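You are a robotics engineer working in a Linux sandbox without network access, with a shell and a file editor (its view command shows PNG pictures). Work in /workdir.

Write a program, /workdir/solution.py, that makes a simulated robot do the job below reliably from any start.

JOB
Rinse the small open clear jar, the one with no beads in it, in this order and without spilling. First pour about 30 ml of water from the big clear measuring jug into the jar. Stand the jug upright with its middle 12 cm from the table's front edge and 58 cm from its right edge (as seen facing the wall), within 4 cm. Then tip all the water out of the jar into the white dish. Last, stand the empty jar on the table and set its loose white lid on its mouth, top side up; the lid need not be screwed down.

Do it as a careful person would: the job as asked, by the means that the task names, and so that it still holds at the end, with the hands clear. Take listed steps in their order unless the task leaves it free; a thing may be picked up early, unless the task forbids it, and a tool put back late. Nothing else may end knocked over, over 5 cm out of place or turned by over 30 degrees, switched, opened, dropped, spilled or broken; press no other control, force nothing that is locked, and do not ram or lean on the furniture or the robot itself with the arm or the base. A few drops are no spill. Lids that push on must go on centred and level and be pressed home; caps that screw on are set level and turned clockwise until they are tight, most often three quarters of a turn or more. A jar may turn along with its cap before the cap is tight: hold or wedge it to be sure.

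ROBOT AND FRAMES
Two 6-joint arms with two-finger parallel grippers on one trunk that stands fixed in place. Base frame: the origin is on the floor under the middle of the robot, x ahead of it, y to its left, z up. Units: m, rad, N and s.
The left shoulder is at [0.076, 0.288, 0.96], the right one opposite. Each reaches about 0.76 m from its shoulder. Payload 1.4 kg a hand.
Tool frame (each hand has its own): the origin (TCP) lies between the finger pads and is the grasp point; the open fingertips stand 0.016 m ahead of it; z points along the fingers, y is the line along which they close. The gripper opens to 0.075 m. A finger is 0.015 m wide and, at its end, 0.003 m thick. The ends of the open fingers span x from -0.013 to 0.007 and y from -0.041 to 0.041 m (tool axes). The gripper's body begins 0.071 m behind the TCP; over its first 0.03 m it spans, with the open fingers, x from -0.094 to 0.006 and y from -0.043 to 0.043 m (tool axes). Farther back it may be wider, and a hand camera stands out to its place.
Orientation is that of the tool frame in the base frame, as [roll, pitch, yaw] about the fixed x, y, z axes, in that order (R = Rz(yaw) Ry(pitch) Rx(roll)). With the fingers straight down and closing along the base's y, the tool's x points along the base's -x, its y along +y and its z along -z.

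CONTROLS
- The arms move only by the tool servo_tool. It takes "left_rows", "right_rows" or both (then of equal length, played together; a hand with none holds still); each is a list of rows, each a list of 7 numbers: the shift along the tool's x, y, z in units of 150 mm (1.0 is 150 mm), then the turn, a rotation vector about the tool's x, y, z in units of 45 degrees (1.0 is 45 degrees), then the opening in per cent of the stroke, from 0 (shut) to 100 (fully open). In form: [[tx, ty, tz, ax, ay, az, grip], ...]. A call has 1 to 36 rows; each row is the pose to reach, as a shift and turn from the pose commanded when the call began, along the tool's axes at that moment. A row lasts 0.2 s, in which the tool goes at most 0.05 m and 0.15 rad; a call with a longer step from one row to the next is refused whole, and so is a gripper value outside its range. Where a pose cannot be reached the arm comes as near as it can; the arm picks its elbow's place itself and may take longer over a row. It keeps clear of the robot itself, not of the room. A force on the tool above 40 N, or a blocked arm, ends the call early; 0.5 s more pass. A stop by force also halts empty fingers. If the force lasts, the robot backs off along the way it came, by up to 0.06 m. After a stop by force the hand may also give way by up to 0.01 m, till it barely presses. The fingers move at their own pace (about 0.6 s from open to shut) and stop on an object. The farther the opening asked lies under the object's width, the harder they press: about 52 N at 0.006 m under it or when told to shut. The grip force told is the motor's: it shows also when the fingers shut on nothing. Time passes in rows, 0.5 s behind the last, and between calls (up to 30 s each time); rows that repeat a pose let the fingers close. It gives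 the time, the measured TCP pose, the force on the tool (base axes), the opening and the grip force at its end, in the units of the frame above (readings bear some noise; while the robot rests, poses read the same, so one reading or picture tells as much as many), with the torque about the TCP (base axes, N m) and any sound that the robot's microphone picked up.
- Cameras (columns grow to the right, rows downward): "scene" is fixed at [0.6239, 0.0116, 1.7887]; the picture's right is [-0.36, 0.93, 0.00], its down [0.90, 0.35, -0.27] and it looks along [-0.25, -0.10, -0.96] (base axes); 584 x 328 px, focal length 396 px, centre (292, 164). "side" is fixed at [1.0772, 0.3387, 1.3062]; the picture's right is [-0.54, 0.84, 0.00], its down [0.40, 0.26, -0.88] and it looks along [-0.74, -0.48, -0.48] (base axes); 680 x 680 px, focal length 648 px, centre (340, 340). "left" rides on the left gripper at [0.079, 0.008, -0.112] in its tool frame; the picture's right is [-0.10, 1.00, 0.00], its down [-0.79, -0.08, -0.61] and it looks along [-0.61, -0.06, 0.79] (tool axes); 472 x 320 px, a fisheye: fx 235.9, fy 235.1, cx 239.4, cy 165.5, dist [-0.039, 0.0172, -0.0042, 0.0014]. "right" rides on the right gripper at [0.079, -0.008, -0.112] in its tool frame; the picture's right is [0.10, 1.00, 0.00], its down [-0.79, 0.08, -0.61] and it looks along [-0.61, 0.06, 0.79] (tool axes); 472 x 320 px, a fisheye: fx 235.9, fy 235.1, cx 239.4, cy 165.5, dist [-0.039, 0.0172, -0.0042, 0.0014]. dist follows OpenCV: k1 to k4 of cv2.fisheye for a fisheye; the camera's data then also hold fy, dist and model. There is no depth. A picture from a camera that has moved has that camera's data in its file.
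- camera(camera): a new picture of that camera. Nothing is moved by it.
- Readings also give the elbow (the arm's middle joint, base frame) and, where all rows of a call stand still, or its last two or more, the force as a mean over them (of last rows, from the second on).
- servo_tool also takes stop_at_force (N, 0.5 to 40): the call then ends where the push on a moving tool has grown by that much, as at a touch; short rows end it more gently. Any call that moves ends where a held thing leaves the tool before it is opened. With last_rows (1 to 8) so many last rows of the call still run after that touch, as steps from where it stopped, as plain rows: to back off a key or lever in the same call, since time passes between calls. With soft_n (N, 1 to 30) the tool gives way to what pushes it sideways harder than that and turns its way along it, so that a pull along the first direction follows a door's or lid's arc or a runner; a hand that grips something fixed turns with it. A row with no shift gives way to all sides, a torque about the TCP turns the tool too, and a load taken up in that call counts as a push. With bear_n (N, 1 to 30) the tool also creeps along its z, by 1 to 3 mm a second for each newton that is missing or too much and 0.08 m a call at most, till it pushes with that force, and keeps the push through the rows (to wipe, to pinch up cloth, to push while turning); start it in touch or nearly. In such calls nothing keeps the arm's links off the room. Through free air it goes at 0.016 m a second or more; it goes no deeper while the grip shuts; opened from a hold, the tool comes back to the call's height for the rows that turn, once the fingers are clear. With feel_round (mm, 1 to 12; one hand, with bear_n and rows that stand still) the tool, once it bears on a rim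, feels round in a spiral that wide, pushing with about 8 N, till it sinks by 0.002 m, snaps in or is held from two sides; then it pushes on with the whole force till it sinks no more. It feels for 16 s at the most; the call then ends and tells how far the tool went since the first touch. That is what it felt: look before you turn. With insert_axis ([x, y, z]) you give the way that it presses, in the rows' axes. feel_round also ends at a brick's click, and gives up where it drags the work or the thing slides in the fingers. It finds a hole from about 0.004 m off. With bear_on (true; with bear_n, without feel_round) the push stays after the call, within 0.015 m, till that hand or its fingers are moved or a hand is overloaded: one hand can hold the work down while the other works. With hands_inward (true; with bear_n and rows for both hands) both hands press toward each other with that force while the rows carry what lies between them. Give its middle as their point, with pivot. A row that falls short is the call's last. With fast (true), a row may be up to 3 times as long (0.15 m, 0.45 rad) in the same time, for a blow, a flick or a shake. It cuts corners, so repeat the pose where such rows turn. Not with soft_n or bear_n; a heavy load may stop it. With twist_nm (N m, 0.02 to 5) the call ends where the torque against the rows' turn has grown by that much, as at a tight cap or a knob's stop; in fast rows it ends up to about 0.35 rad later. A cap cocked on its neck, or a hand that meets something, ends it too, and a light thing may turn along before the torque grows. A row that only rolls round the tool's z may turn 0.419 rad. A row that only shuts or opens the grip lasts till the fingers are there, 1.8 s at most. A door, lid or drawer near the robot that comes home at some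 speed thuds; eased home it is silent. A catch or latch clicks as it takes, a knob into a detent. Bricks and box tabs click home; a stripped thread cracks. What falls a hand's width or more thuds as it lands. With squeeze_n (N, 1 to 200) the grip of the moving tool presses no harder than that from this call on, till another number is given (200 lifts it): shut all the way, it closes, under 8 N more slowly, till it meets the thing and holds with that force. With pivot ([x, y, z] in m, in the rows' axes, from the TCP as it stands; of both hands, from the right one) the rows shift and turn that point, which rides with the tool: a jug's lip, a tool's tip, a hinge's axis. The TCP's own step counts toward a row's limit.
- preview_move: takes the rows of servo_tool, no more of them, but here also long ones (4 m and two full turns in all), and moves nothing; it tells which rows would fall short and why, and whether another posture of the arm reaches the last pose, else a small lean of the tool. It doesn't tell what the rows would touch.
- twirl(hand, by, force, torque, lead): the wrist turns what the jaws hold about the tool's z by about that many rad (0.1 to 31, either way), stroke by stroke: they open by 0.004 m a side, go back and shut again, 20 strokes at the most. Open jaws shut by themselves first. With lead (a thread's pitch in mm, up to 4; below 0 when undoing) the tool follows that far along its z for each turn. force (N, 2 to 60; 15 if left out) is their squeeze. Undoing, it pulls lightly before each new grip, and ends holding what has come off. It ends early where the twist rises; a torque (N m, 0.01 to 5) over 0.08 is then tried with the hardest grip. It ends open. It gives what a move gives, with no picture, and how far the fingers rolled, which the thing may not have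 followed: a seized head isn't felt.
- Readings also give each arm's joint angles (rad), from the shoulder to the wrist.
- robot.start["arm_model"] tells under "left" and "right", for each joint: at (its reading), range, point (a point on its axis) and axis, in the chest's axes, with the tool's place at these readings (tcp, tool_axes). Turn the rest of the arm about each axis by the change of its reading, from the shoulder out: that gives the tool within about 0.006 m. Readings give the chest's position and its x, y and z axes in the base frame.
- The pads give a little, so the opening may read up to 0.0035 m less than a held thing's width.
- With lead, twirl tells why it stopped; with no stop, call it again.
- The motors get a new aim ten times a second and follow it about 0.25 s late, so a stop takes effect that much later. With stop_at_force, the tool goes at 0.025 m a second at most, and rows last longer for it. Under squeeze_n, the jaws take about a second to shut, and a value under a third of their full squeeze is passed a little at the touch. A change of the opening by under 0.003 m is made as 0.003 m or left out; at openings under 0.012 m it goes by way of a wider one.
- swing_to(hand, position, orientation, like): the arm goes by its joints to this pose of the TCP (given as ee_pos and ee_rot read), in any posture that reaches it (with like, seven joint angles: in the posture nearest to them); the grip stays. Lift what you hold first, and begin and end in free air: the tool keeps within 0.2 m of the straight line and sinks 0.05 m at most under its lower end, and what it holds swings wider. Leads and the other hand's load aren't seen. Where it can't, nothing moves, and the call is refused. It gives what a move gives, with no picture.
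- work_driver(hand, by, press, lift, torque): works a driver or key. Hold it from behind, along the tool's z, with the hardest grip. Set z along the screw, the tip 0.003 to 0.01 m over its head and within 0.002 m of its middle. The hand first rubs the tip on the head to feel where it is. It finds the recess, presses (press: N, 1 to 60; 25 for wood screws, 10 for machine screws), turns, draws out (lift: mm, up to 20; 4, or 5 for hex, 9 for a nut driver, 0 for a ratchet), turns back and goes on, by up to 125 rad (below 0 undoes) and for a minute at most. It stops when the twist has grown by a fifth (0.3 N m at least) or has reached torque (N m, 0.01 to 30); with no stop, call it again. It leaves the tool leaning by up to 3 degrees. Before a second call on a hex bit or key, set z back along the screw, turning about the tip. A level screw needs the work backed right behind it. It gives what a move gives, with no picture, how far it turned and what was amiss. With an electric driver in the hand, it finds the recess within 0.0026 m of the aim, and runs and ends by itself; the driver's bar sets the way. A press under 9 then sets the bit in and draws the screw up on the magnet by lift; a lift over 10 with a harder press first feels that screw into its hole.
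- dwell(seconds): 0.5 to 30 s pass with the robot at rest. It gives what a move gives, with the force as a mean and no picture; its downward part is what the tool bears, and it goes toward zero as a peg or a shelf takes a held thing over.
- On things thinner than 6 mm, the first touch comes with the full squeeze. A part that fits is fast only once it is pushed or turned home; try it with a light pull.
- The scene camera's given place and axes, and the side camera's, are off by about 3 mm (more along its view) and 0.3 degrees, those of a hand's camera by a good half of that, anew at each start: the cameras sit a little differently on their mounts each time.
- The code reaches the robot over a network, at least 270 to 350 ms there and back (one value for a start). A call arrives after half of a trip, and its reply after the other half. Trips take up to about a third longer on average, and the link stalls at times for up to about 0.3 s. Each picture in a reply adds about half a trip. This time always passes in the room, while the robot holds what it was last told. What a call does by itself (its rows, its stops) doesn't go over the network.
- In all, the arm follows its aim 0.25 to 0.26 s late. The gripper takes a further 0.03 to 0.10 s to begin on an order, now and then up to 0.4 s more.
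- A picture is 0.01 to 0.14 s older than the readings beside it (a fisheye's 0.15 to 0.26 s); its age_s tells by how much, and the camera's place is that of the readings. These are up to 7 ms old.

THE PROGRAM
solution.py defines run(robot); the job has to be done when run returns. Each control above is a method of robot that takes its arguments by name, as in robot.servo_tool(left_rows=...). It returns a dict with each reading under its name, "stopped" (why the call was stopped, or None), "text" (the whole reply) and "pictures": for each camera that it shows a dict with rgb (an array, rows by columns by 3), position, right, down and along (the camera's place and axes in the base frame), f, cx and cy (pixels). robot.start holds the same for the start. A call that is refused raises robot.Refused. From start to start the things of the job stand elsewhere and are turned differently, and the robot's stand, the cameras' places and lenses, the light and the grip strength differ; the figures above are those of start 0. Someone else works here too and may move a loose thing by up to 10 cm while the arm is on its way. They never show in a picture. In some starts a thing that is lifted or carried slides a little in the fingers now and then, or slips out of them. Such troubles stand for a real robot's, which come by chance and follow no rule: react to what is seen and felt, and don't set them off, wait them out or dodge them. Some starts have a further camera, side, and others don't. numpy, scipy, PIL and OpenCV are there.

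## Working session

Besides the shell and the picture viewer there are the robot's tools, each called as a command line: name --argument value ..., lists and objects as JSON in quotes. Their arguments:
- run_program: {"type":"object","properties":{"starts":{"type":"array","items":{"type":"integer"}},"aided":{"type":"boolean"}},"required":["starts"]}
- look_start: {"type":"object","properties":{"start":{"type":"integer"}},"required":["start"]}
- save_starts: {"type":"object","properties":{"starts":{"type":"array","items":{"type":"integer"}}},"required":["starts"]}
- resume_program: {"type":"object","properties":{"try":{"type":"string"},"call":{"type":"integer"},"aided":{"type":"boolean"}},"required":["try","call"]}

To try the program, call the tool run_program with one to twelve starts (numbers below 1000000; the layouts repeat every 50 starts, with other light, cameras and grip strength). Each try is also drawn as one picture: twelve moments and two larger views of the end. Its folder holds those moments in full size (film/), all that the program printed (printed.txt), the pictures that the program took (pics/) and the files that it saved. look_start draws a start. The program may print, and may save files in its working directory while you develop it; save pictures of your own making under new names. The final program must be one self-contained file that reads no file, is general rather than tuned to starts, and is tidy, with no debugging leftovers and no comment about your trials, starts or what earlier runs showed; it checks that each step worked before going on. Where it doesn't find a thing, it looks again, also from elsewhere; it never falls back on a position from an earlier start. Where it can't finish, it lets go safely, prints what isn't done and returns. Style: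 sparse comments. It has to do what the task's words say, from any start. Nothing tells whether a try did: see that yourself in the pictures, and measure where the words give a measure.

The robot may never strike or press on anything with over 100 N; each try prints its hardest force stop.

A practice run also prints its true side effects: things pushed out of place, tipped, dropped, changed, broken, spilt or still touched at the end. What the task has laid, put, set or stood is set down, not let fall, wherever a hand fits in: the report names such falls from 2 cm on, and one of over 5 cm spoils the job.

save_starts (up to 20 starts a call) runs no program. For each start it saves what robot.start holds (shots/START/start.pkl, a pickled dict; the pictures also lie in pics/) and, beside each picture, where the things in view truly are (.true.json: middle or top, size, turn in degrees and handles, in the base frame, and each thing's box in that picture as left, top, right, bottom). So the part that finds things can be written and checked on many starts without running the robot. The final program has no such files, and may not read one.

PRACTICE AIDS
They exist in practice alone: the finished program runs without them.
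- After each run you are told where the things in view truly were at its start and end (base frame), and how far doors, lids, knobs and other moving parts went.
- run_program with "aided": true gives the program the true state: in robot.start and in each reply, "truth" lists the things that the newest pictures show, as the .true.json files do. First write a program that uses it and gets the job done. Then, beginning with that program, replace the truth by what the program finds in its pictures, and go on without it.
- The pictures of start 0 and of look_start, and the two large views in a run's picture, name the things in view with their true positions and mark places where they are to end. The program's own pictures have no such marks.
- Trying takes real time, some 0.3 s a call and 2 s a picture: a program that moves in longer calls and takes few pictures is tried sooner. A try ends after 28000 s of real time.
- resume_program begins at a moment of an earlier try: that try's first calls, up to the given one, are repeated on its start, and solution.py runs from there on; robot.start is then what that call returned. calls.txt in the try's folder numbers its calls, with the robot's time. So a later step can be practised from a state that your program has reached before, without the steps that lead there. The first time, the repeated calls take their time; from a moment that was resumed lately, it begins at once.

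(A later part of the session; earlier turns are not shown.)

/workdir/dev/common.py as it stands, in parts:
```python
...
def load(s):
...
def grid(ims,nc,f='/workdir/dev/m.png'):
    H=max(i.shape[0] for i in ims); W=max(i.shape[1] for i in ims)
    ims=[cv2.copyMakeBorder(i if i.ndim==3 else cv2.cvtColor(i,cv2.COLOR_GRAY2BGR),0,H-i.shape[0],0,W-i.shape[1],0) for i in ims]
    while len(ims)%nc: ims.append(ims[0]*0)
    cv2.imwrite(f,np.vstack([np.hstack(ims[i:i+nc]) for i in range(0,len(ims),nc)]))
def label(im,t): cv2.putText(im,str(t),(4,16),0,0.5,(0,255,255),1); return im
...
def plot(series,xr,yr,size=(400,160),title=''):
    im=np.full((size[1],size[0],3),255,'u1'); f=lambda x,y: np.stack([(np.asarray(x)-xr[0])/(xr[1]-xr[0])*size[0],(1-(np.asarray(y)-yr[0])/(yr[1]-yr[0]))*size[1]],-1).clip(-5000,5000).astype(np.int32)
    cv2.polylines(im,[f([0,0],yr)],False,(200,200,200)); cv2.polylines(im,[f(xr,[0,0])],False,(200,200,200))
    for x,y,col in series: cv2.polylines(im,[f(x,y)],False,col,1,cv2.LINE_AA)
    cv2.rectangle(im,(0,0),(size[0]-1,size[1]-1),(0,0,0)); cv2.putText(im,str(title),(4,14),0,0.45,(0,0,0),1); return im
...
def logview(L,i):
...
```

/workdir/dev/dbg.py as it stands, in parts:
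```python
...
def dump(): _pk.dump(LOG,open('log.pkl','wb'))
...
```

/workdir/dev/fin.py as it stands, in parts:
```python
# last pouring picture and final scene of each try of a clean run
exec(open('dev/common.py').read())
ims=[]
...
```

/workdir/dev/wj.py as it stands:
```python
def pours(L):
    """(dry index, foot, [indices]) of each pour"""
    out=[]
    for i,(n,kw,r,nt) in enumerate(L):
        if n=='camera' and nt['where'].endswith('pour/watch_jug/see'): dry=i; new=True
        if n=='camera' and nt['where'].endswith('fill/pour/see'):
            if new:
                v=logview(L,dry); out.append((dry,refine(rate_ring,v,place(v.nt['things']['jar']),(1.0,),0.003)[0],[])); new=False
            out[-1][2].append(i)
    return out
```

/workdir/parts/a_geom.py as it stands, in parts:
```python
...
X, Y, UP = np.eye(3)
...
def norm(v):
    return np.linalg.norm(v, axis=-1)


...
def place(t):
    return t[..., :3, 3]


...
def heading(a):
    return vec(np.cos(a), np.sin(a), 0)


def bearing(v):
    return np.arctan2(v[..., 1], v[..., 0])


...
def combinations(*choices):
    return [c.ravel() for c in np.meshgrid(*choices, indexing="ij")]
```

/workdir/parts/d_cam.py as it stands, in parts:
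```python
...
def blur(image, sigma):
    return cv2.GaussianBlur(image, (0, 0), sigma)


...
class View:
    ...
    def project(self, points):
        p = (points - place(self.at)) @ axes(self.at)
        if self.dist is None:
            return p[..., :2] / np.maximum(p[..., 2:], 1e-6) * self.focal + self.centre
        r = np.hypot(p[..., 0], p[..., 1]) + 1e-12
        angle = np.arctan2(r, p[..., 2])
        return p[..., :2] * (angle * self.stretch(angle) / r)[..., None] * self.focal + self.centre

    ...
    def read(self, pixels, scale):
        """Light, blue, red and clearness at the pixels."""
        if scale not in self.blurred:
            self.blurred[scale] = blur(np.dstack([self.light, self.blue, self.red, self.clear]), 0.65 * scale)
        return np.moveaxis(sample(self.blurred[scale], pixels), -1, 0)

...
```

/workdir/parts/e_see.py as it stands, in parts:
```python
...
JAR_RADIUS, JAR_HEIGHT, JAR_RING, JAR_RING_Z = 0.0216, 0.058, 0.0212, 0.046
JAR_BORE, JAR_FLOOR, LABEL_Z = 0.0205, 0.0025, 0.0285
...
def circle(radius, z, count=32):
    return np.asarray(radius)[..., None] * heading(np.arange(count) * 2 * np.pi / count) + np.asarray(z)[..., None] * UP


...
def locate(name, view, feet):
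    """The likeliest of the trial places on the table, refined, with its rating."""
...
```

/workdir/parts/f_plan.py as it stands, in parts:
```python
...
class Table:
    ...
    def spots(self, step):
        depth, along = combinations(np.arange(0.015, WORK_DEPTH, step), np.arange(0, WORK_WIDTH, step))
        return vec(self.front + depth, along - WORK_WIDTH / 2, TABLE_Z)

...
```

View /workdir/dev/m.png

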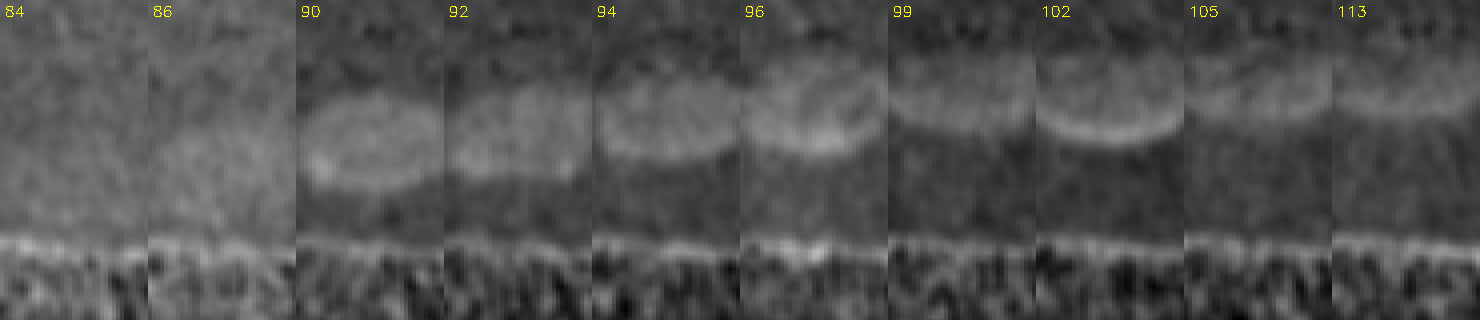

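```bash
cd /workdir; export OMP_NUM_THREADS=1; cat > dev/wjcache.py <<'P'
exec(open('dev/common.py').read()); exec(open('dev/wj.py').read())
u, z = combinations(np.arange(-0.018, 0.0185, 0.001), np.arange(-0.03, 0.05, 0.0005))
def grab(view,foot):
    toward = place(view.at) - foot
    points = foot + u[:, None] * heading(bearing(toward) + np.pi / 2) + z[:, None] * UP
    return view.read(view.project(np.concatenate([points, foot + circle(0.045, 0.0)])), 1.2).astype('f4')
D=pickle.load(open('/tmp/wj.pkl','rb')) if os.path.exists('/tmp/wj.pkl') else {}
for d in sorted(glob.glob('runs/03[1-9]_*')+glob.glob('runs/04*')):
    if d in D or not os.path.exists(d+'/log.pkl'): continue
    L=pickle.load(open(d+'/log.pkl','rb')); out=[]
    if not L or len(L)<10 or 'arms' not in L[1][3]: continue
    for dry,foot,I in pours(L):
        v=logview(L,dry); out.append(dict(kind='pour',toward=place(v.at)-foot,dry=grab(v,foot),idx=I,wet=[grab(logview(L,i),foot) for i in I],settled=[L[i-1][0]=='dwell' for i in I]))
    for i,(n,kw,r,nt) in enumerate(L[:-1]):
        if n=='camera' and nt['where']=='empty/see' and kw['camera']=='left':
            v=logview(L,i); foot=locate('jar',v,spots(place(nt['things']['jar']),0.024,0.003))[0]
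            out.append(dict(kind='empty',toward=place(v.at)-foot,dry=None,idx=[i],wet=[grab(v,foot)]))
    D[d]=out
pickle.dump(D,open('/tmp/wj.pkl','wb')); print(len(D))
P
time python3 dev/wjcache.py; cat > dev/wjtest.py <<'P'
exec(open('dev/common.py').read())
D=pickle.load(open('/tmp/wj.pkl','rb'))
u, z = combinations(np.arange(-0.018, 0.0185, 0.001), np.arange(-0.03, 0.05, 0.0005)); N=len(u)
depths = np.arange(0, 0.04, 0.00025)
def level(signal,toward,full=False):
    slant = np.sqrt(JAR_BORE ** 2 - u * u) * (toward[2] - z) / norm(toward[:2])
    within = np.abs(z - JAR_FLOOR - depths[:, None]) < slant
    strongest = max(0.05, np.percentile(signal[within.any(0)], 94))
    hidden = (np.abs(z + 1.1 * slant - LABEL_Z) < 0.0095) | (np.abs(z + slant - JAR_RING_Z) < 0.003)
    votes = within @ (signal / strongest - 0.55).clip(-0.4 * ~hidden, 0.4) / within.sum(1)
    ml=1e6 * np.pi * JAR_BORE ** 2 * depths[np.argmax(votes)] * (votes.max() > 0.05)
    return (ml,votes.max(),strongest) if full else ml
def old(w,dry,toward,**k):
    def tint(s,shade): v=s[1]-s[2]-shade*s[0]; return v[:N]-np.median(v[N:])
    return level(tint(w,0) if dry is None else tint(w,0.2)-tint(dry,0.2),toward,**k)
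def new(w,dry,toward,**k):
    light,blue,red,_=w if dry is None else w-dry
    v=blue-red-(0 if dry is None else 0.2)*light
    table=w[0,N:]>np.percentile(w[0,N:],75)-0.4
    return level(v[:N]-np.median(v[N:][table]),toward,**k)
def rep(f,mode='dry',show=0):
    bad=0
    for d,out in D.items():
        for o in out:
            if o['kind']!='pour': continue
            r=np.array([f(w,o['dry'] if mode=='dry' else None,o['toward']) for w in o['wet']])
            drop=(np.maximum.accumulate(r)-r).max()
            if drop>2.5 or r[-1]<24 or r[-1]>36 or show: bad+=1; print(d[5:],' '.join('%.0f%s'%(x,'*'*s) for x,s in zip(r,o['settled']))[-110:])
    print('bad',bad)
P
python3 - <<'P'
exec(open('dev/wjtest.py').read())
print(sum(o['kind']=='pour' for out in D.values() for o in out)); rep(old); rep(new)
P
```

```text
54
51
031_start12 0 0 0 0 0 0 0 0 0 0 0 0 0 0 0 0 12 15 20 25* 25 25 25 22 25 29*
031_start22 0 0 0 0 0 0 0 0 0 0 0 0 0 0 0 0 0 0 0 0 0 16 17* 17 17 15 17 20 30 32*
034_start29 0 0 0 0 0 0 0 0 0 0 0 0 0 0 0 0 0 0 17 9* 10 10 10 10 10 12 14 15 21 25*
037_start43 0 0 0 0 0 0 0 0 0 0 0 0 0 0 19 10* 10 13 12 15 15 18 22 26*
037_start48 0 0 0 0 0 0 0 0 0 0 0 16 17* 17 17 14 15 17 19 26 30*
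040_start110 0 0 0 0 0 0 0 0 0 0 0 0 0 0 0 0 0 0 15 18* 18 15 17 19 26 29*
041_start116 0 0 0 0 0 0 0 0 0 0 0 0 0 16 8* 8 8 9 9 10 11 15 18 20 21 25 29*
041_start119 0 0 0 0 0 0 0 0 0 0 0 0 7 12 16 0 0 21 0* 20 0* 0 20 0*
041_start119 0 0 0 0 0 0 0 0 0 0 0 0 0 0 0 0 0 0 0 0 0 0 0 0 0 0 0 0*
041_start122 0 0 0 0 0 0 0 0 0 0 0 0 0 0 0 0 0 0 0 0 0 0 0 12 18* 17 18 15 18 28 28*
bad 10
031_start12 0 0 0 0 0 0 0 0 0 0 0 0 0 0 0 0 12 15 20 25* 25 25 25 22 25 29*
031_start22 0 0 0 0 0 0 0 0 0 0 0 0 0 0 0 0 0 0 0 0 8 15 17* 17 17 15 17 20 30 32*
034_start29 0 0 0 0 0 0 0 0 0 0 0 0 0 0 0 0 0 0 17 9* 10 10 10 10 10 12 14 15 21 25*
037_start41 0 0 0 0 0 0 0 0 0 0 0 0 0 0 0 13 10* 10 10 9 10 13 15 17 18 21 26 29*
037_start48 0 0 0 0 0 0 0 0 0 0 0 16 17* 17 17 14 15 17 19 26 30*
040_start110 0 0 0 0 0 0 0 0 0 0 0 0 0 0 0 0 0 0 15 18* 18 15 17 19 26 29*
041_start116 0 0 0 0 0 0 0 0 0 0 0 0 0 17 8* 8 8 9 9 10 11 15 18 20 21 25 30*
041_start119 0 0 0 0 0 0 0 0 0 0 0 0 7 12 15 19 23 21 32* 22 34* 34 23 35*
041_start119 0 0 0 0 0 0 0 0 0 0 0 0 0 0 0 0 0 0 0 52 0 0 0 0 0 0 0 0*
041_start122 0 0 0 0 0 0 0 0 0 0 0 0 0 0 0 0 0 0 0 0 0 0 0 12 17* 17 17 15 18 28 28*
bad 10
real	0m21.235s
user	0m19.966s
sys	0m1.109s
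```

```bash
cd /workdir; export OMP_NUM_THREADS=1; cat >> dev/wjtest.py <<'P'
def new2(w,dry,toward,full=False,dark=0.5,edge=0.0,pic=False):
    light,blue,red,_=w if dry is None else w-dry
    v=blue-red-(0 if dry is None else 0.2)*light
    base=(w if dry is None else dry)[0]; tl=np.percentile(base[N:],75)
    signal=v[:N]-np.median(v[N:][base[N:]>tl-0.4])
    slant = np.sqrt(JAR_BORE ** 2 - u * u) * (toward[2] - z) / norm(toward[:2])
    off=z - JAR_FLOOR - depths[:, None]
    within = np.abs(off) < slant
    shown=base[:N]>tl-dark-(0.3 if dry is None else 0)
    strongest = max(0.05, np.percentile(signal[within.any(0)&shown], 94))
    hidden = (np.abs(z + 1.1 * slant - LABEL_Z) < 0.0095) | (np.abs(z + slant - JAR_RING_Z) < 0.003)
    wet=(signal / strongest - 0.55).clip(-0.4 * ~hidden, 0.4)*shown
    votes = within @ wet / within.sum(1)
    ml=1e6 * np.pi * JAR_BORE ** 2 * depths[np.argmax(votes)] * (votes.max() > 0.05)
    if pic: return ml,wet,votes
    return (ml,votes.max(),strongest) if full else ml
P
python3 - <<'P'
exec(open('dev/wjtest.py').read())
rep(new2)
# settled readings: with and without the dry picture
for f in (old,new,new2):
    R=np.array([(new(w,o['dry'],o['toward']),f(w,o['dry'],o['toward']),f(w,None,o['toward'])) for out in D.values() for o in out if o['kind']=='pour' for w,s in zip(o['wet'],o['settled']) if s])
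    print(f.__name__,len(R),'dry diff',np.sort((R[:,1]-R[:,0]).round())[[0,1,2,-3,-2,-1]],'no dry diff',np.sort((R[:,2]-R[:,0]).round())[[0,1,2,3,4,5,6,-4,-3,-2,-1]])
    print('  false (no dry, before flow)',np.sort([round(f(o['dry'],None,o['toward'])) for out in D.values() for o in out if o['kind']=='pour'])[-10:])
    print('  empty',[(d[5:],round(f(o['wet'][0],None,o['toward']))) for d,out in D.items() for o in out if o['kind']=='empty' and f(o['wet'][0],None,o['toward'])>4])
P
```

```text
031_start12 0 0 0 0 0 0 0 0 0 0 0 0 0 0 0 0 12 15 20 25* 25 25 25 22 25 29*
031_start22 0 0 0 0 0 0 0 0 0 0 0 0 0 0 0 0 0 0 0 0 8 15 17* 17 17 15 17 20 30 32*
034_start29 0 0 0 0 0 0 0 0 0 0 0 0 0 0 0 0 0 0 17 9* 10 10 10 10 10 12 14 15 21 25*
037_start41 0 0 0 0 0 0 0 0 0 0 0 0 0 0 0 13 10* 10 10 9 10 13 15 17 18 21 26 29*
037_start48 0 0 0 0 0 0 0 0 0 0 0 16 17* 17 17 14 15 17 19 26 30*
040_start110 0 0 0 0 0 0 0 0 0 0 0 0 0 0 0 0 0 0 15 18* 18 15 17 19 26 29*
041_start116 0 0 0 0 0 0 0 0 0 0 0 0 0 17 8* 8 8 9 9 10 11 15 18 20 21 25 30*
041_start119 0 0 0 0 0 0 0 0 0 0 0 0 7 12 15 19 23 21 32* 22 34* 34 23 35*
041_start119 0 0 0 0 0 0 0 0 0 0 0 0 0 0 0 0 0 0 0 0 0 0 0 0 0 0 0 0*
041_start122 0 0 0 0 0 0 0 0 0 0 0 0 0 0 0 0 0 0 0 0 0 0 0 12 17* 17 17 15 18 28 28*
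bad 10
old 65 dry diff [-35. -34. -32.   0.   0.   1.] no dry diff [-13.  -5.  -3.  -3.  -2.  -2.  -1.   0.   1.   1.   2.]
  false (no dry, before flow) [ 0  0  0  0  0  0  0  0  0 36]
  empty [('041_start116', 52)]
new 65 dry diff [0. 0. 0. 0. 0. 0.] no dry diff [-13.  -5.  -3.  -2.  -2.  -1.  -1.   0.   1.   1.   2.]
  false (no dry, before flow) [ 0  0  0  0  0  0  0  0  0 36]
  empty [('041_start116', 52)]
new2 65 dry diff [0. 0. 0. 0. 0. 0.] no dry diff [-13.  -5.  -3.  -2.  -2.  -1.  -1.   0.   1.   1.   2.]
  false (no dry, before flow) [ 0  0  0  0  0  0  0  0  0 36]
  empty [('041_start116', 52)]
```

```bash
cd /workdir; export OMP_NUM_THREADS=1; python3 - <<'P'
exec(open('dev/wjtest.py').read())
ims=[]
f=lambda s,k,o:cv2.cvtColor(cv2.resize(np.uint8((s[:N].reshape(37,-1).T[::-1]*k+o).clip(0,255)),None,fx=3,fy=1.5,interpolation=0),8)
def show(w,dry,toward,t):
    ml,wet,votes=new2(w,dry,toward,pic=True); v=w[1]-w[2]
    ims.extend([label(f(w[0]-np.percentile(w[0,N:],75),200,170),t),f(v-np.median(v[N:]),800,80),label(f(wet,300,128),'%.0f'%ml),plot([(depths*1320,votes,(0,0,255))],(0,53),(-.3,.4),(111,240))])
o=D['runs/041_start119'][0]
for i in (94,96,99,102,105,110): show(o['wet'][o['idx'].index(i)],o['dry'],o['toward'],i)
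o=[o for o in D['runs/041_start116'] if o['kind']=='empty'][0]; show(o['wet'][0],None,o['toward'],'116e'); print(o['toward'])
for d,out in D.items():
    for o in out:
        if o['kind']=='pour':
            for w,s in zip(o['wet'],o['settled']):
                if s and new2(w,None,o['toward'])-new2(w,o['dry'],o['toward'])<-4: show(w,None,o['toward'],d[6:].replace('start','')); print(d,new2(w,o['dry'],o['toward']))
grid(ims,12)
P
```

```text
[-0.053   0.1633  0.0945]
runs/031_start22 17.493369642892215
runs/041_start122 17.16330606472444
```

View /workdir/dev/m.png

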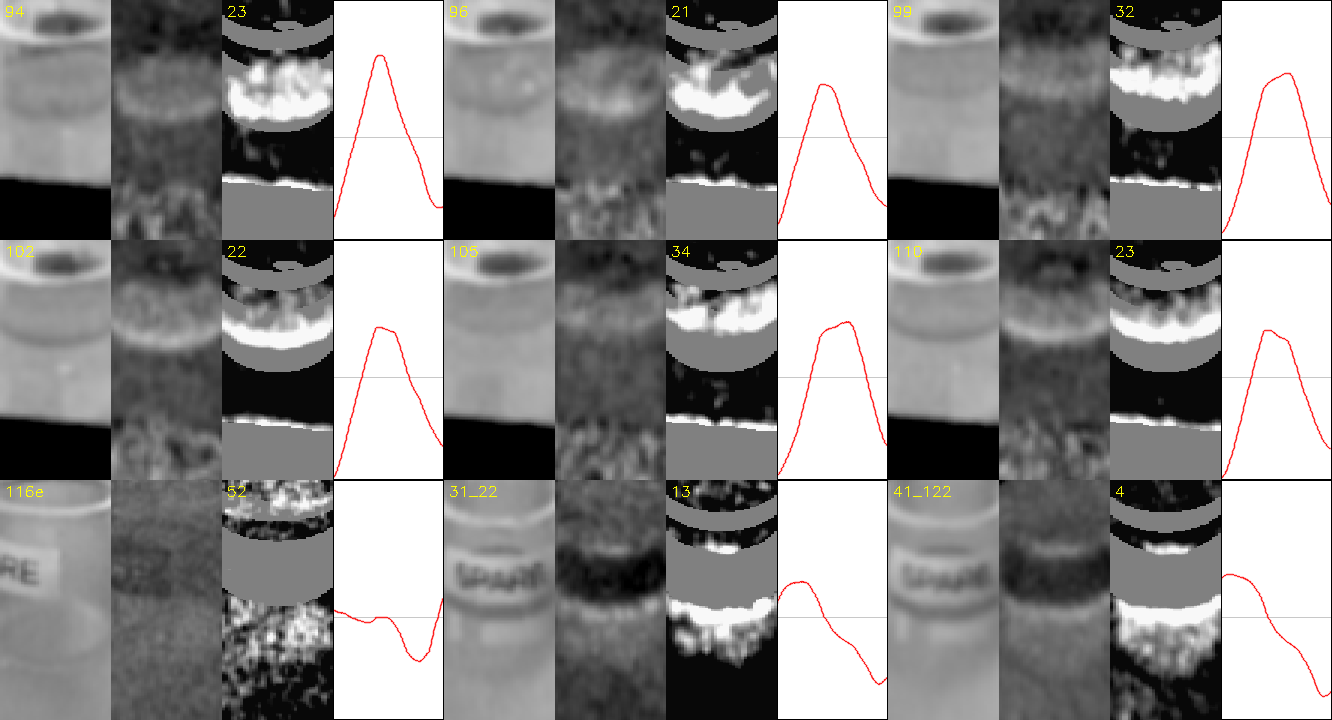

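```bash
cd /workdir; export OMP_NUM_THREADS=1; cat >> dev/wjtest.py <<'P'
def new3(w,dry,toward,hw=0.1,pc=94,th=0.55,floor=0.05,full=False):
    light,blue,red,_=w if dry is None else w-dry
    v=blue-red-(0 if dry is None else 0.2)*light
    signal=v[:N]-np.median(v[N:][w[0,N:]>np.percentile(w[0,N:],75)-0.4])
    slant = np.sqrt(JAR_BORE ** 2 - u * u) * (toward[2] - z) / norm(toward[:2])
    within = np.abs(z - JAR_FLOOR - depths[:, None]) < slant
    strongest = max(floor, np.percentile(signal[within.any(0)], pc))
    hidden = (np.abs(z + 1.1 * slant - LABEL_Z) < 0.0095) | (np.abs(z + slant - JAR_RING_Z) < 0.003)
    wet=(signal / strongest - th).clip(np.where(hidden,-hw,-0.4), 0.4)
    votes = within @ wet / within.sum(1)
    ml=1e6 * np.pi * JAR_BORE ** 2 * depths[np.argmax(votes)] * (votes.max() > 0.05)
    return (ml,votes.max(),strongest) if full else ml
P
python3 - <<'P'
exec(open('dev/wjtest.py').read())
np.set_printoptions(precision=2)
PO=[o for out in D.values() for o in out if o['kind']=='pour']
REF=[np.array([new(w,o['dry'],o['toward']) for w in o['wet']]) for o in PO]
o119=D['runs/041_start119'][0]
for k in (dict(hw=0),dict(hw=.05),dict(hw=.1),dict(hw=.15),dict(hw=.05,th=.45),dict(hw=.1,th=.45),dict(hw=0,th=.45),dict(hw=.05,pc=88),dict(hw=.05,pc=88,th=.5)):
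    diffs=[]; drops=[]; vm=[]; nod=[]
    for o,ref in zip(PO,REF):
        if o is D['runs/041_start119'][1]: continue
        m=np.r_[ref[1:]>0,True]|(ref>0); m[-8:]=True; W=[w for w,a in zip(o['wet'],m) if a]; s=np.array(o['settled'])[m]
        R=np.array([new3(w,o['dry'],o['toward'],full=True,**k) for w in W]); r=R[:,0]
        if o is o119: t=r[-9:].round(); continue
        diffs+=list((r-ref[m])[s]); drops.append((np.maximum.accumulate(r)-r).max()); vm+=list(R[s,1]); nod+=[new3(w,None,o['toward'],**k)-a for w,a,b in zip(W,r,s) if b]
    print(k,'119',t,'\n  diff',np.sort(diffs).round()[[0,1,2,-3,-2,-1]],'%.2f'%np.mean(diffs),'drops',np.sort(drops).round()[-6:],'votes',np.sort(vm)[:3],'nodry',np.sort(nod).round()[[0,1,2,3,-2,-1]],'false',np.sort([round(new3(o['dry'],None,o['toward'],**k)) for o in PO])[-4:],[round(x) for x in (new3(o['wet'][0],None,o['toward'],**k) for out in D.values() for o in out if o['kind']=='empty') if x>4])
P
```

```text
{'hw': 0} 119 [19. 23. 21. 32. 22. 34. 34. 23. 35.] 
  diff [0. 0. 0. 0. 0. 0.] 0.00 drops [3. 3. 3. 4. 8. 8.] votes [0.09 0.1  0.1 ] nodry [-13.  -5.  -3.  -2.   1.   2.] false [ 0  0  0 36] [52]
{'hw': 0.05} 119 [18. 23. 23. 32. 24. 34. 34. 23. 35.] 
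  diff [-1. -1. -0.  1.  1.  1.] 0.05 drops [ 3.  3. 11. 17. 17. 19.] votes [0.06 0.06 0.06] nodry [-26. -14. -10.  -3.   1.   2.] false [ 0  0  0 36] []
{'hw': 0.1} 119 [18. 23. 25. 32. 28. 34. 34. 25. 35.] 
  diff [-28. -26. -18.   1.   1.   2.] -1.69 drops [ 3.  9. 10. 12. 12. 17.] votes [0.03 0.03 0.03] nodry [-29. -28.  -2.  -2.   2.   7.] false [ 0  0  0 36] []
{'hw': 0.15} 119 [18. 23. 25. 32. 28. 34. 34. 30. 35.] 
  diff [-32. -30. -29.   1.   1.   1.] -3.65 drops [ 6.  9.  9.  9. 15. 20.] votes [-0. -0.  0.] nodry [-31. -30.  -2.  -2.   1.   1.] false [ 0  0  0 36] []
{'hw': 0.05, 'th': 0.45} 119 [18. 23. 25. 32. 28. 33. 33. 30. 35.] 
  diff [-1. -1. -1.  1.  1.  2.] 0.08 drops [3. 3. 3. 3. 3. 5.] votes [0.08 0.08 0.08] nodry [-16. -13. -12.  -2.   1.   1.] false [ 0  0  2 36] [52]
{'hw': 0.1, 'th': 0.45} 119 [18. 23. 25. 32. 28. 33. 33. 30. 35.] 
  diff [-26. -17.  -1.   1.   2.   2.] -0.60 drops [ 4. 14. 15. 17. 18. 19.] votes [0.04 0.05 0.05] nodry [-31. -16. -14.  -2.   2.   4.] false [ 0  0  2 36] [52]
{'hw': 0, 'th': 0.45} 119 [18. 23. 25. 32. 28. 34. 33. 24. 35.] 
  diff [-1. -1. -1.  1.  1.  1.] 0.05 drops [ 3.  3.  3.  6.  9. 12.] votes [0.11 0.11 0.11] nodry [-15. -12. -10.  -2.   1.   1.] false [ 0  3  3 36] [52]
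{'hw': 0.05, 'pc': 88} 119 [18. 23. 25. 32. 28. 33. 33. 30. 35.] 
  diff [-1. -1. -1.  1.  2.  2.] 0.14 drops [2. 3. 3. 3. 3. 8.] votes [0.09 0.1  0.1 ] nodry [-31. -15. -13. -12.   1.   1.] false [ 0  0  0 36] []
{'hw': 0.05, 'pc': 88, 'th': 0.5} 119 [18. 23. 25. 32. 28. 33. 33. 30. 35.] 
  diff [-1. -1. -1.  2.  2.  3.] 0.12 drops [3. 3. 3. 3. 3. 6.] votes [0.1  0.1  0.11] nodry [-32. -23. -16. -14.   1.   1.] false [ 0  0  0 36] [52]
```

```bash
cd /workdir; export OMP_NUM_THREADS=1; python3 - <<'P'
exec(open('dev/wjtest.py').read())
PO=[(d,o) for d,out in D.items() for o in out if o['kind']=='pour']
f=lambda s,k,o:cv2.cvtColor(cv2.resize(np.uint8((s[:N].reshape(37,-1).T[::-1][:140]*k+o).clip(0,255)),None,fx=1.5,fy=0.75),8)
ims=[]
for d,o in PO:
    w=o['wet'][-1]; dry=o['dry']; v=(w-dry)[1]-(w-dry)[2]-0.2*(w-dry)[0]; t=dry[1]-dry[2]
    r=new3(w,dry,o['toward'],hw=0,full=True)
    ims.append(label(np.hstack([f(dry[0]-np.percentile(dry[0,N:],75),250,170),f(t-np.median(t[N:]),1000,100),f(v-np.median(v[N:]),700,70)]),'%s %.0f %.2f'%(d.split('start')[1],r[0],r[1])))
grid(ims,9)
P
```

```text
(no output)
```

View /workdir/dev/m.png

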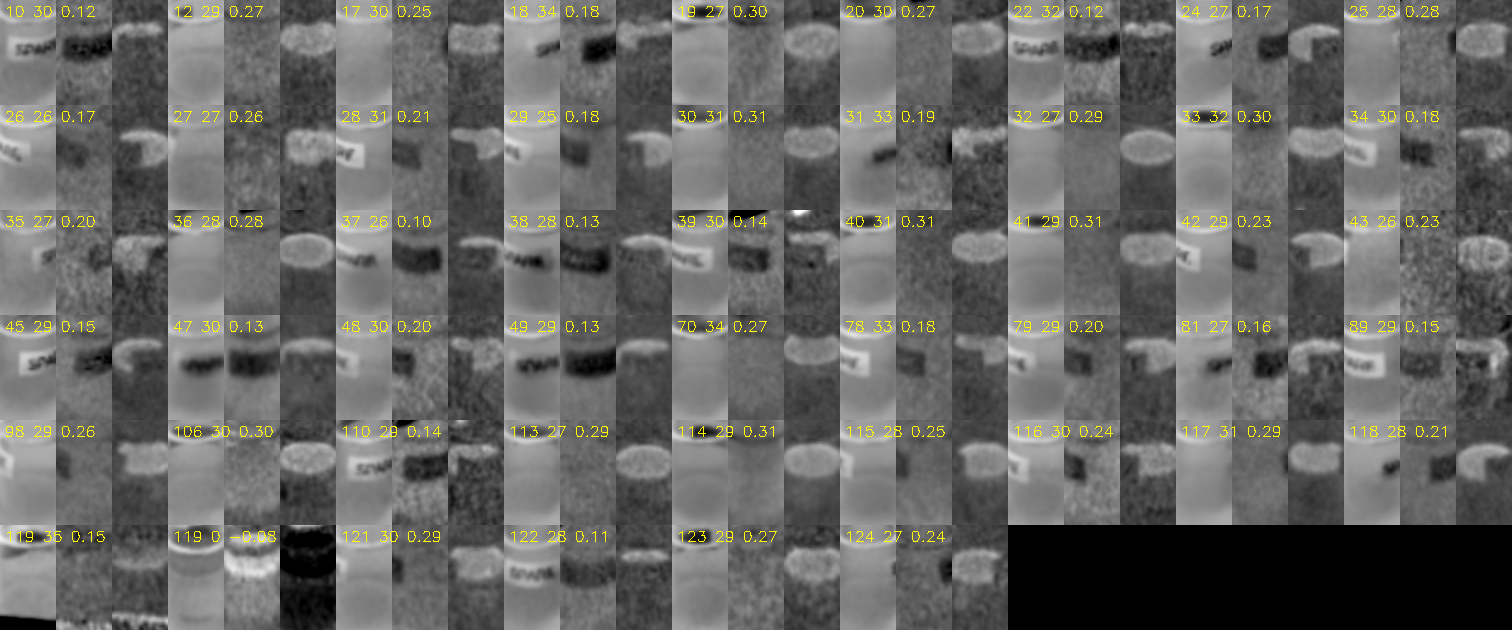

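```bash
cd /workdir; export OMP_NUM_THREADS=1; cat >> dev/wjtest.py <<'P'
def new4(w,dry,toward,pc=90,th=0.5,floor=0.05,lo=0.02,hw=0.2,full=False):
    light,blue,red,_=w if dry is None else w-dry
    v=blue-red-(0 if dry is None else 0.2)*light
    signal=v[:N]-np.median(v[N:][w[0,N:]>np.percentile(w[0,N:],75)-0.4])
    slant = np.sqrt(JAR_BORE ** 2 - u * u) * (toward[2] - z) / norm(toward[:2])
    within = np.abs(z - JAR_FLOOR - depths[:, None]) < slant
    strongest = max(floor, np.percentile(signal[within.any(0)], pc))
    wall=(z + 1.1 * slant - LABEL_Z).reshape(37,-1); b=w if dry is None else dry; t=(b[1]-b[2])[:N].reshape(37,-1)
    c=np.average(t,1,np.abs(wall)<0.006)-np.average(t,1,np.abs(wall+0.016)<0.004)
    c=cv2.erode(blur(c[:,None],1.5),np.ones((7,1)))
    against=np.where(np.abs(wall)<0.0095,hw*(c/lo+1).clip(0,1),0.4).ravel()*(np.abs(z + slant - JAR_RING_Z) > 0.003)
    wet=(signal / strongest - th).clip(-against, 0.4)
    votes = within @ wet / within.sum(1)
    ml=1e6 * np.pi * JAR_BORE ** 2 * depths[np.argmax(votes)] * (votes.max() > 0.05)
    return (ml,votes.max(),strongest) if full else ml
def sweep(f,ks):
  PO=[o for out in D.values() for o in out if o['kind']=='pour']
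  REF=[np.array([new(w,o['dry'],o['toward']) for w in o['wet']]) for o in PO]
  o119=D['runs/041_start119'][0]
  for k in ks:
    diffs=[]; drops=[]; vm=[]; nod=[]; fv=[]; nv=[]
    for o,ref in zip(PO,REF):
        if o is D['runs/041_start119'][1]: continue
        m=np.r_[ref[1:]>0,True]|(ref>0); m[-8:]=True; W=[w for w,a in zip(o['wet'],m) if a]; s=np.array(o['settled'])[m]
        R=np.array([f(w,o['dry'],o['toward'],full=True,**k) for w in W]); r=R[:,0]
        fv+=[f(w,o['dry'],o['toward'],full=True,**k)[1] for w in o['wet'][1:6:2]]
        if o is o119: t=r[-9:].round(); continue
        diffs+=list((r-ref[m])[s]); drops.append((np.maximum.accumulate(r)-r).max()); vm+=list(R[s,1]); X=[f(w,None,o['toward'],full=True,**k) for w,b in zip(W,s) if b]; nod+=[x[0]-a for x,a in zip(X,r[s])]; nv+=[x[1] for x in X]
    print(k,'119',t,'\n  diff',np.sort(diffs).round()[[0,1,2,-3,-2,-1]],'%.2f'%np.mean(diffs),'drops',np.sort(drops).round()[-6:],'votes',np.sort(vm)[:3],'dryvotes',np.sort(fv)[-3:],'\n  nodry',np.sort(nod).round()[[0,1,2,3,-2,-1]],np.sort(nv)[:3],'false',np.sort([round(f(o['dry'],None,o['toward'],**k)) for o in PO])[-4:],[round(x) for x in (f(o['wet'][0],None,o['toward'],**k) for out in D.values() for o in out if o['kind']=='empty') if x>4])
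P
python3 - <<'P'
exec(open('dev/wjtest.py').read())
np.set_printoptions(precision=2)
sweep(new3,[dict(hw=0)])
sweep(new4,[dict(),dict(hw=.4),dict(pc=94,th=.55),dict(pc=94,th=.5),dict(pc=92,th=.5,lo=.03,hw=.3)])
P
```

```text
{'hw': 0} 119 [19. 23. 21. 32. 22. 34. 34. 23. 35.] 
  diff [0. 0. 0. 0. 0. 0.] 0.00 drops [3. 3. 3. 4. 8. 8.] votes [0.09 0.1  0.1 ] dryvotes [0.   0.01 0.02] 
  nodry [-13.  -5.  -3.  -2.   1.   2.] [0.08 0.09 0.1 ] false [ 0  0  0 36] [52]
{} 119 [18. 23. 25. 32. 28. 34. 34. 30. 35.] 
  diff [-1. -1. -1.  1.  2.  2.] 0.12 drops [3. 3. 3. 3. 3. 5.] votes [0.13 0.13 0.13] dryvotes [-0.    0.    0.01] 
  nodry [-31. -15. -13. -12.   0.   1.] [0.1  0.1  0.12] false [ 0  0  0 36] [52]
{'hw': 0.4} 119 [18. 23. 25. 32. 28. 34. 34. 30. 35.] 
  diff [-1. -1. -1.  1.  2.  2.] 0.09 drops [3. 3. 3. 3. 3. 3.] votes [0.13 0.13 0.13] dryvotes [-0.   -0.    0.01] 
  nodry [-31. -15. -13. -12.   0.   1.] [0.1  0.1  0.12] false [ 0  0  0 36] [52]
{'pc': 94, 'th': 0.55} 119 [18. 23. 25. 33. 29. 35. 35. 31. 36.] 
  diff [-1. -1. -1.  0.  1.  1.] -0.02 drops [2. 3. 3. 3. 3. 3.] votes [0.09 0.1  0.1 ] dryvotes [-0.01 -0.    0.01] 
  nodry [-13.  -5.  -3.  -2.   1.   2.] [0.08 0.09 0.1 ] false [ 0  0  0 36] [52]
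{'pc': 94, 'th': 0.5} 119 [18. 23. 25. 33. 29. 34. 34. 31. 35.] 
  diff [-1. -1. -1.  1.  1.  1.] 0.01 drops [3. 3. 3. 3. 3. 5.] votes [0.1  0.1  0.11] dryvotes [-0.    0.    0.01] 
  nodry [-14. -10.  -3.  -2.   1.   1.] [0.09 0.1  0.11] false [ 0  0  0 36] [52]
{'pc': 92, 'th': 0.5, 'lo': 0.03, 'hw': 0.3} 119 [18. 23. 26. 33. 28. 34. 34. 31. 35.] 
  diff [-1. -1. -1.  1.  1.  1.] 0.06 drops [3. 3. 3. 3. 3. 5.] votes [0.12 0.12 0.12] dryvotes [-0. -0.  0.] 
  nodry [-15. -12. -10.  -2.   1.   1.] [0.1  0.1  0.12] false [ 0  0  0 36] [52]
```

```bash
cd /workdir; ls; wc -l parts/*.py; cat dev/wjtest.py
```

```text
dev
old
parts
pics
runs
shots
solution.py
start0
  104 parts/a_geom.py
   62 parts/b_kin.py
  156 parts/c_arm.py
  152 parts/d_cam.py
  266 parts/e_see.py
  145 parts/f_plan.py
   74 parts/g_grip.py
  612 parts/h_job.py
 1571 total
exec(open('dev/common.py').read())
D=pickle.load(open('/tmp/wj.pkl','rb'))
u, z = combinations(np.arange(-0.018, 0.0185, 0.001), np.arange(-0.03, 0.05, 0.0005)); N=len(u)
depths = np.arange(0, 0.04, 0.00025)
def level(signal,toward,full=False):
    slant = np.sqrt(JAR_BORE ** 2 - u * u) * (toward[2] - z) / norm(toward[:2])
    within = np.abs(z - JAR_FLOOR - depths[:, None]) < slant
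    strongest = max(0.05, np.percentile(signal[within.any(0)], 94))
    hidden = (np.abs(z + 1.1 * slant - LABEL_Z) < 0.0095) | (np.abs(z + slant - JAR_RING_Z) < 0.003)
    votes = within @ (signal / strongest - 0.55).clip(-0.4 * ~hidden, 0.4) / within.sum(1)
    ml=1e6 * np.pi * JAR_BORE ** 2 * depths[np.argmax(votes)] * (votes.max() > 0.05)
    return (ml,votes.max(),strongest) if full else ml
def old(w,dry,toward,**k):
    def tint(s,shade): v=s[1]-s[2]-shade*s[0]; return v[:N]-np.median(v[N:])
    return level(tint(w,0) if dry is None else tint(w,0.2)-tint(dry,0.2),toward,**k)
def new(w,dry,toward,**k):
    light,blue,red,_=w if dry is None else w-dry
    v=blue-red-(0 if dry is None else 0.2)*light
    table=w[0,N:]>np.percentile(w[0,N:],75)-0.4
    return level(v[:N]-np.median(v[N:][table]),toward,**k)
def rep(f,mode='dry',show=0):
    bad=0
    for d,out in D.items():
        for o in out:
            if o['kind']!='pour': continue
            r=np.array([f(w,o['dry'] if mode=='dry' else None,o['toward']) for w in o['wet']])
            drop=(np.maximum.accumulate(r)-r).max()
            if drop>2.5 or r[-1]<24 or r[-1]>36 or show: bad+=1; print(d[5:],' '.join('%.0f%s'%(x,'*'*s) for x,s in zip(r,o['settled']))[-110:])
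    print('bad',bad)
def new2(w,dry,toward,full=False,dark=0.5,edge=0.0,pic=False):
    light,blue,red,_=w if dry is None else w-dry
    v=blue-red-(0 if dry is None else 0.2)*light
    base=(w if dry is None else dry)[0]; tl=np.percentile(base[N:],75)
    signal=v[:N]-np.median(v[N:][base[N:]>tl-0.4])
    slant = np.sqrt(JAR_BORE ** 2 - u * u) * (toward[2] - z) / norm(toward[:2])
    off=z - JAR_FLOOR - depths[:, None]
    within = np.abs(off) < slant
    shown=base[:N]>tl-dark-(0.3 if dry is None else 0)
    strongest = max(0.05, np.percentile(signal[within.any(0)&shown], 94))
    hidden = (np.abs(z + 1.1 * slant - LABEL_Z) < 0.0095) | (np.abs(z + slant - JAR_RING_Z) < 0.003)
    wet=(signal / strongest - 0.55).clip(-0.4 * ~hidden, 0.4)*shown
    votes = within @ wet / within.sum(1)
    ml=1e6 * np.pi * JAR_BORE ** 2 * depths[np.argmax(votes)] * (votes.max() > 0.05)
    if pic: return ml,wet,votes
    return (ml,votes.max(),strongest) if full else ml
def new3(w,dry,toward,hw=0.1,pc=94,th=0.55,floor=0.05,full=False):
    light,blue,red,_=w if dry is None else w-dry
    v=blue-red-(0 if dry is None else 0.2)*light
    signal=v[:N]-np.median(v[N:][w[0,N:]>np.percentile(w[0,N:],75)-0.4])
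    slant = np.sqrt(JAR_BORE ** 2 - u * u) * (toward[2] - z) / norm(toward[:2])
    within = np.abs(z - JAR_FLOOR - depths[:, None]) < slant
    strongest = max(floor, np.percentile(signal[within.any(0)], pc))
    hidden = (np.abs(z + 1.1 * slant - LABEL_Z) < 0.0095) | (np.abs(z + slant - JAR_RING_Z) < 0.003)
    wet=(signal / strongest - th).clip(np.where(hidden,-hw,-0.4), 0.4)
    votes = within @ wet / within.sum(1)
    ml=1e6 * np.pi * JAR_BORE ** 2 * depths[np.argmax(votes)] * (votes.max() > 0.05)
    return (ml,votes.max(),strongest) if full else ml
def new4(w,dry,toward,pc=90,th=0.5,floor=0.05,lo=0.02,hw=0.2,full=False):
    light,blue,red,_=w if dry is None else w-dry
    v=blue-red-(0 if dry is None else 0.2)*light
    signal=v[:N]-np.median(v[N:][w[0,N:]>np.percentile(w[0,N:],75)-0.4])
    slant = np.sqrt(JAR_BORE ** 2 - u * u) * (toward[2] - z) / norm(toward[:2])
    within = np.abs(z - JAR_FLOOR - depths[:, None]) < slant
    strongest = max(floor, np.percentile(signal[within.any(0)], pc))
    wall=(z + 1.1 * slant - LABEL_Z).reshape(37,-1); b=w if dry is None else dry; t=(b[1]-b[2])[:N].reshape(37,-1)
    c=np.average(t,1,np.abs(wall)<0.006)-np.average(t,1,np.abs(wall+0.016)<0.004)
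    c=cv2.erode(blur(c[:,None],1.5),np.ones((7,1)))
    against=np.where(np.abs(wall)<0.0095,hw*(c/lo+1).clip(0,1),0.4).ravel()*(np.abs(z + slant - JAR_RING_Z) > 0.003)
    wet=(signal / strongest - th).clip(-against, 0.4)
    votes = within @ wet / within.sum(1)
    ml=1e6 * np.pi * JAR_BORE ** 2 * depths[np.argmax(votes)] * (votes.max() > 0.05)
    return (ml,votes.max(),strongest) if full else ml
def sweep(f,ks):
  PO=[o for out in D.values() for o in out if o['kind']=='pour']
  REF=[np.array([new(w,o['dry'],o['toward']) for w in o['wet']]) for o in PO]
  o119=D['runs/041_start119'][0]
  for k in ks:
    diffs=[]; drops=[]; vm=[]; nod=[]; fv=[]; nv=[]
    for o,ref in zip(PO,REF):
        if o is D['runs/041_start119'][1]: continue
        m=np.r_[ref[1:]>0,True]|(ref>0); m[-8:]=True; W=[w for w,a in zip(o['wet'],m) if a]; s=np.array(o['settled'])[m]
        R=np.array([f(w,o['dry'],o['toward'],full=True,**k) for w in W]); r=R[:,0]
        fv+=[f(w,o['dry'],o['toward'],full=True,**k)[1] for w in o['wet'][1:6:2]]
        if o is o119: t=r[-9:].round(); continue
        diffs+=list((r-ref[m])[s]); drops.append((np.maximum.accumulate(r)-r).max()); vm+=list(R[s,1]); X=[f(w,None,o['toward'],full=True,**k) for w,b in zip(W,s) if b]; nod+=[x[0]-a for x,a in zip(X,r[s])]; nv+=[x[1] for x in X]
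    print(k,'119',t,'\n  diff',np.sort(diffs).round()[[0,1,2,-3,-2,-1]],'%.2f'%np.mean(diffs),'drops',np.sort(drops).round()[-6:],'votes',np.sort(vm)[:3],'dryvotes',np.sort(fv)[-3:],'\n  nodry',np.sort(nod).round()[[0,1,2,3,-2,-1]],np.sort(nv)[:3],'false',np.sort([round(f(o['dry'],None,o['toward'],**k)) for o in PO])[-4:],[round(x) for x in (f(o['wet'][0],None,o['toward'],**k) for out in D.values() for o in out if o['kind']=='empty') if x>4])
```

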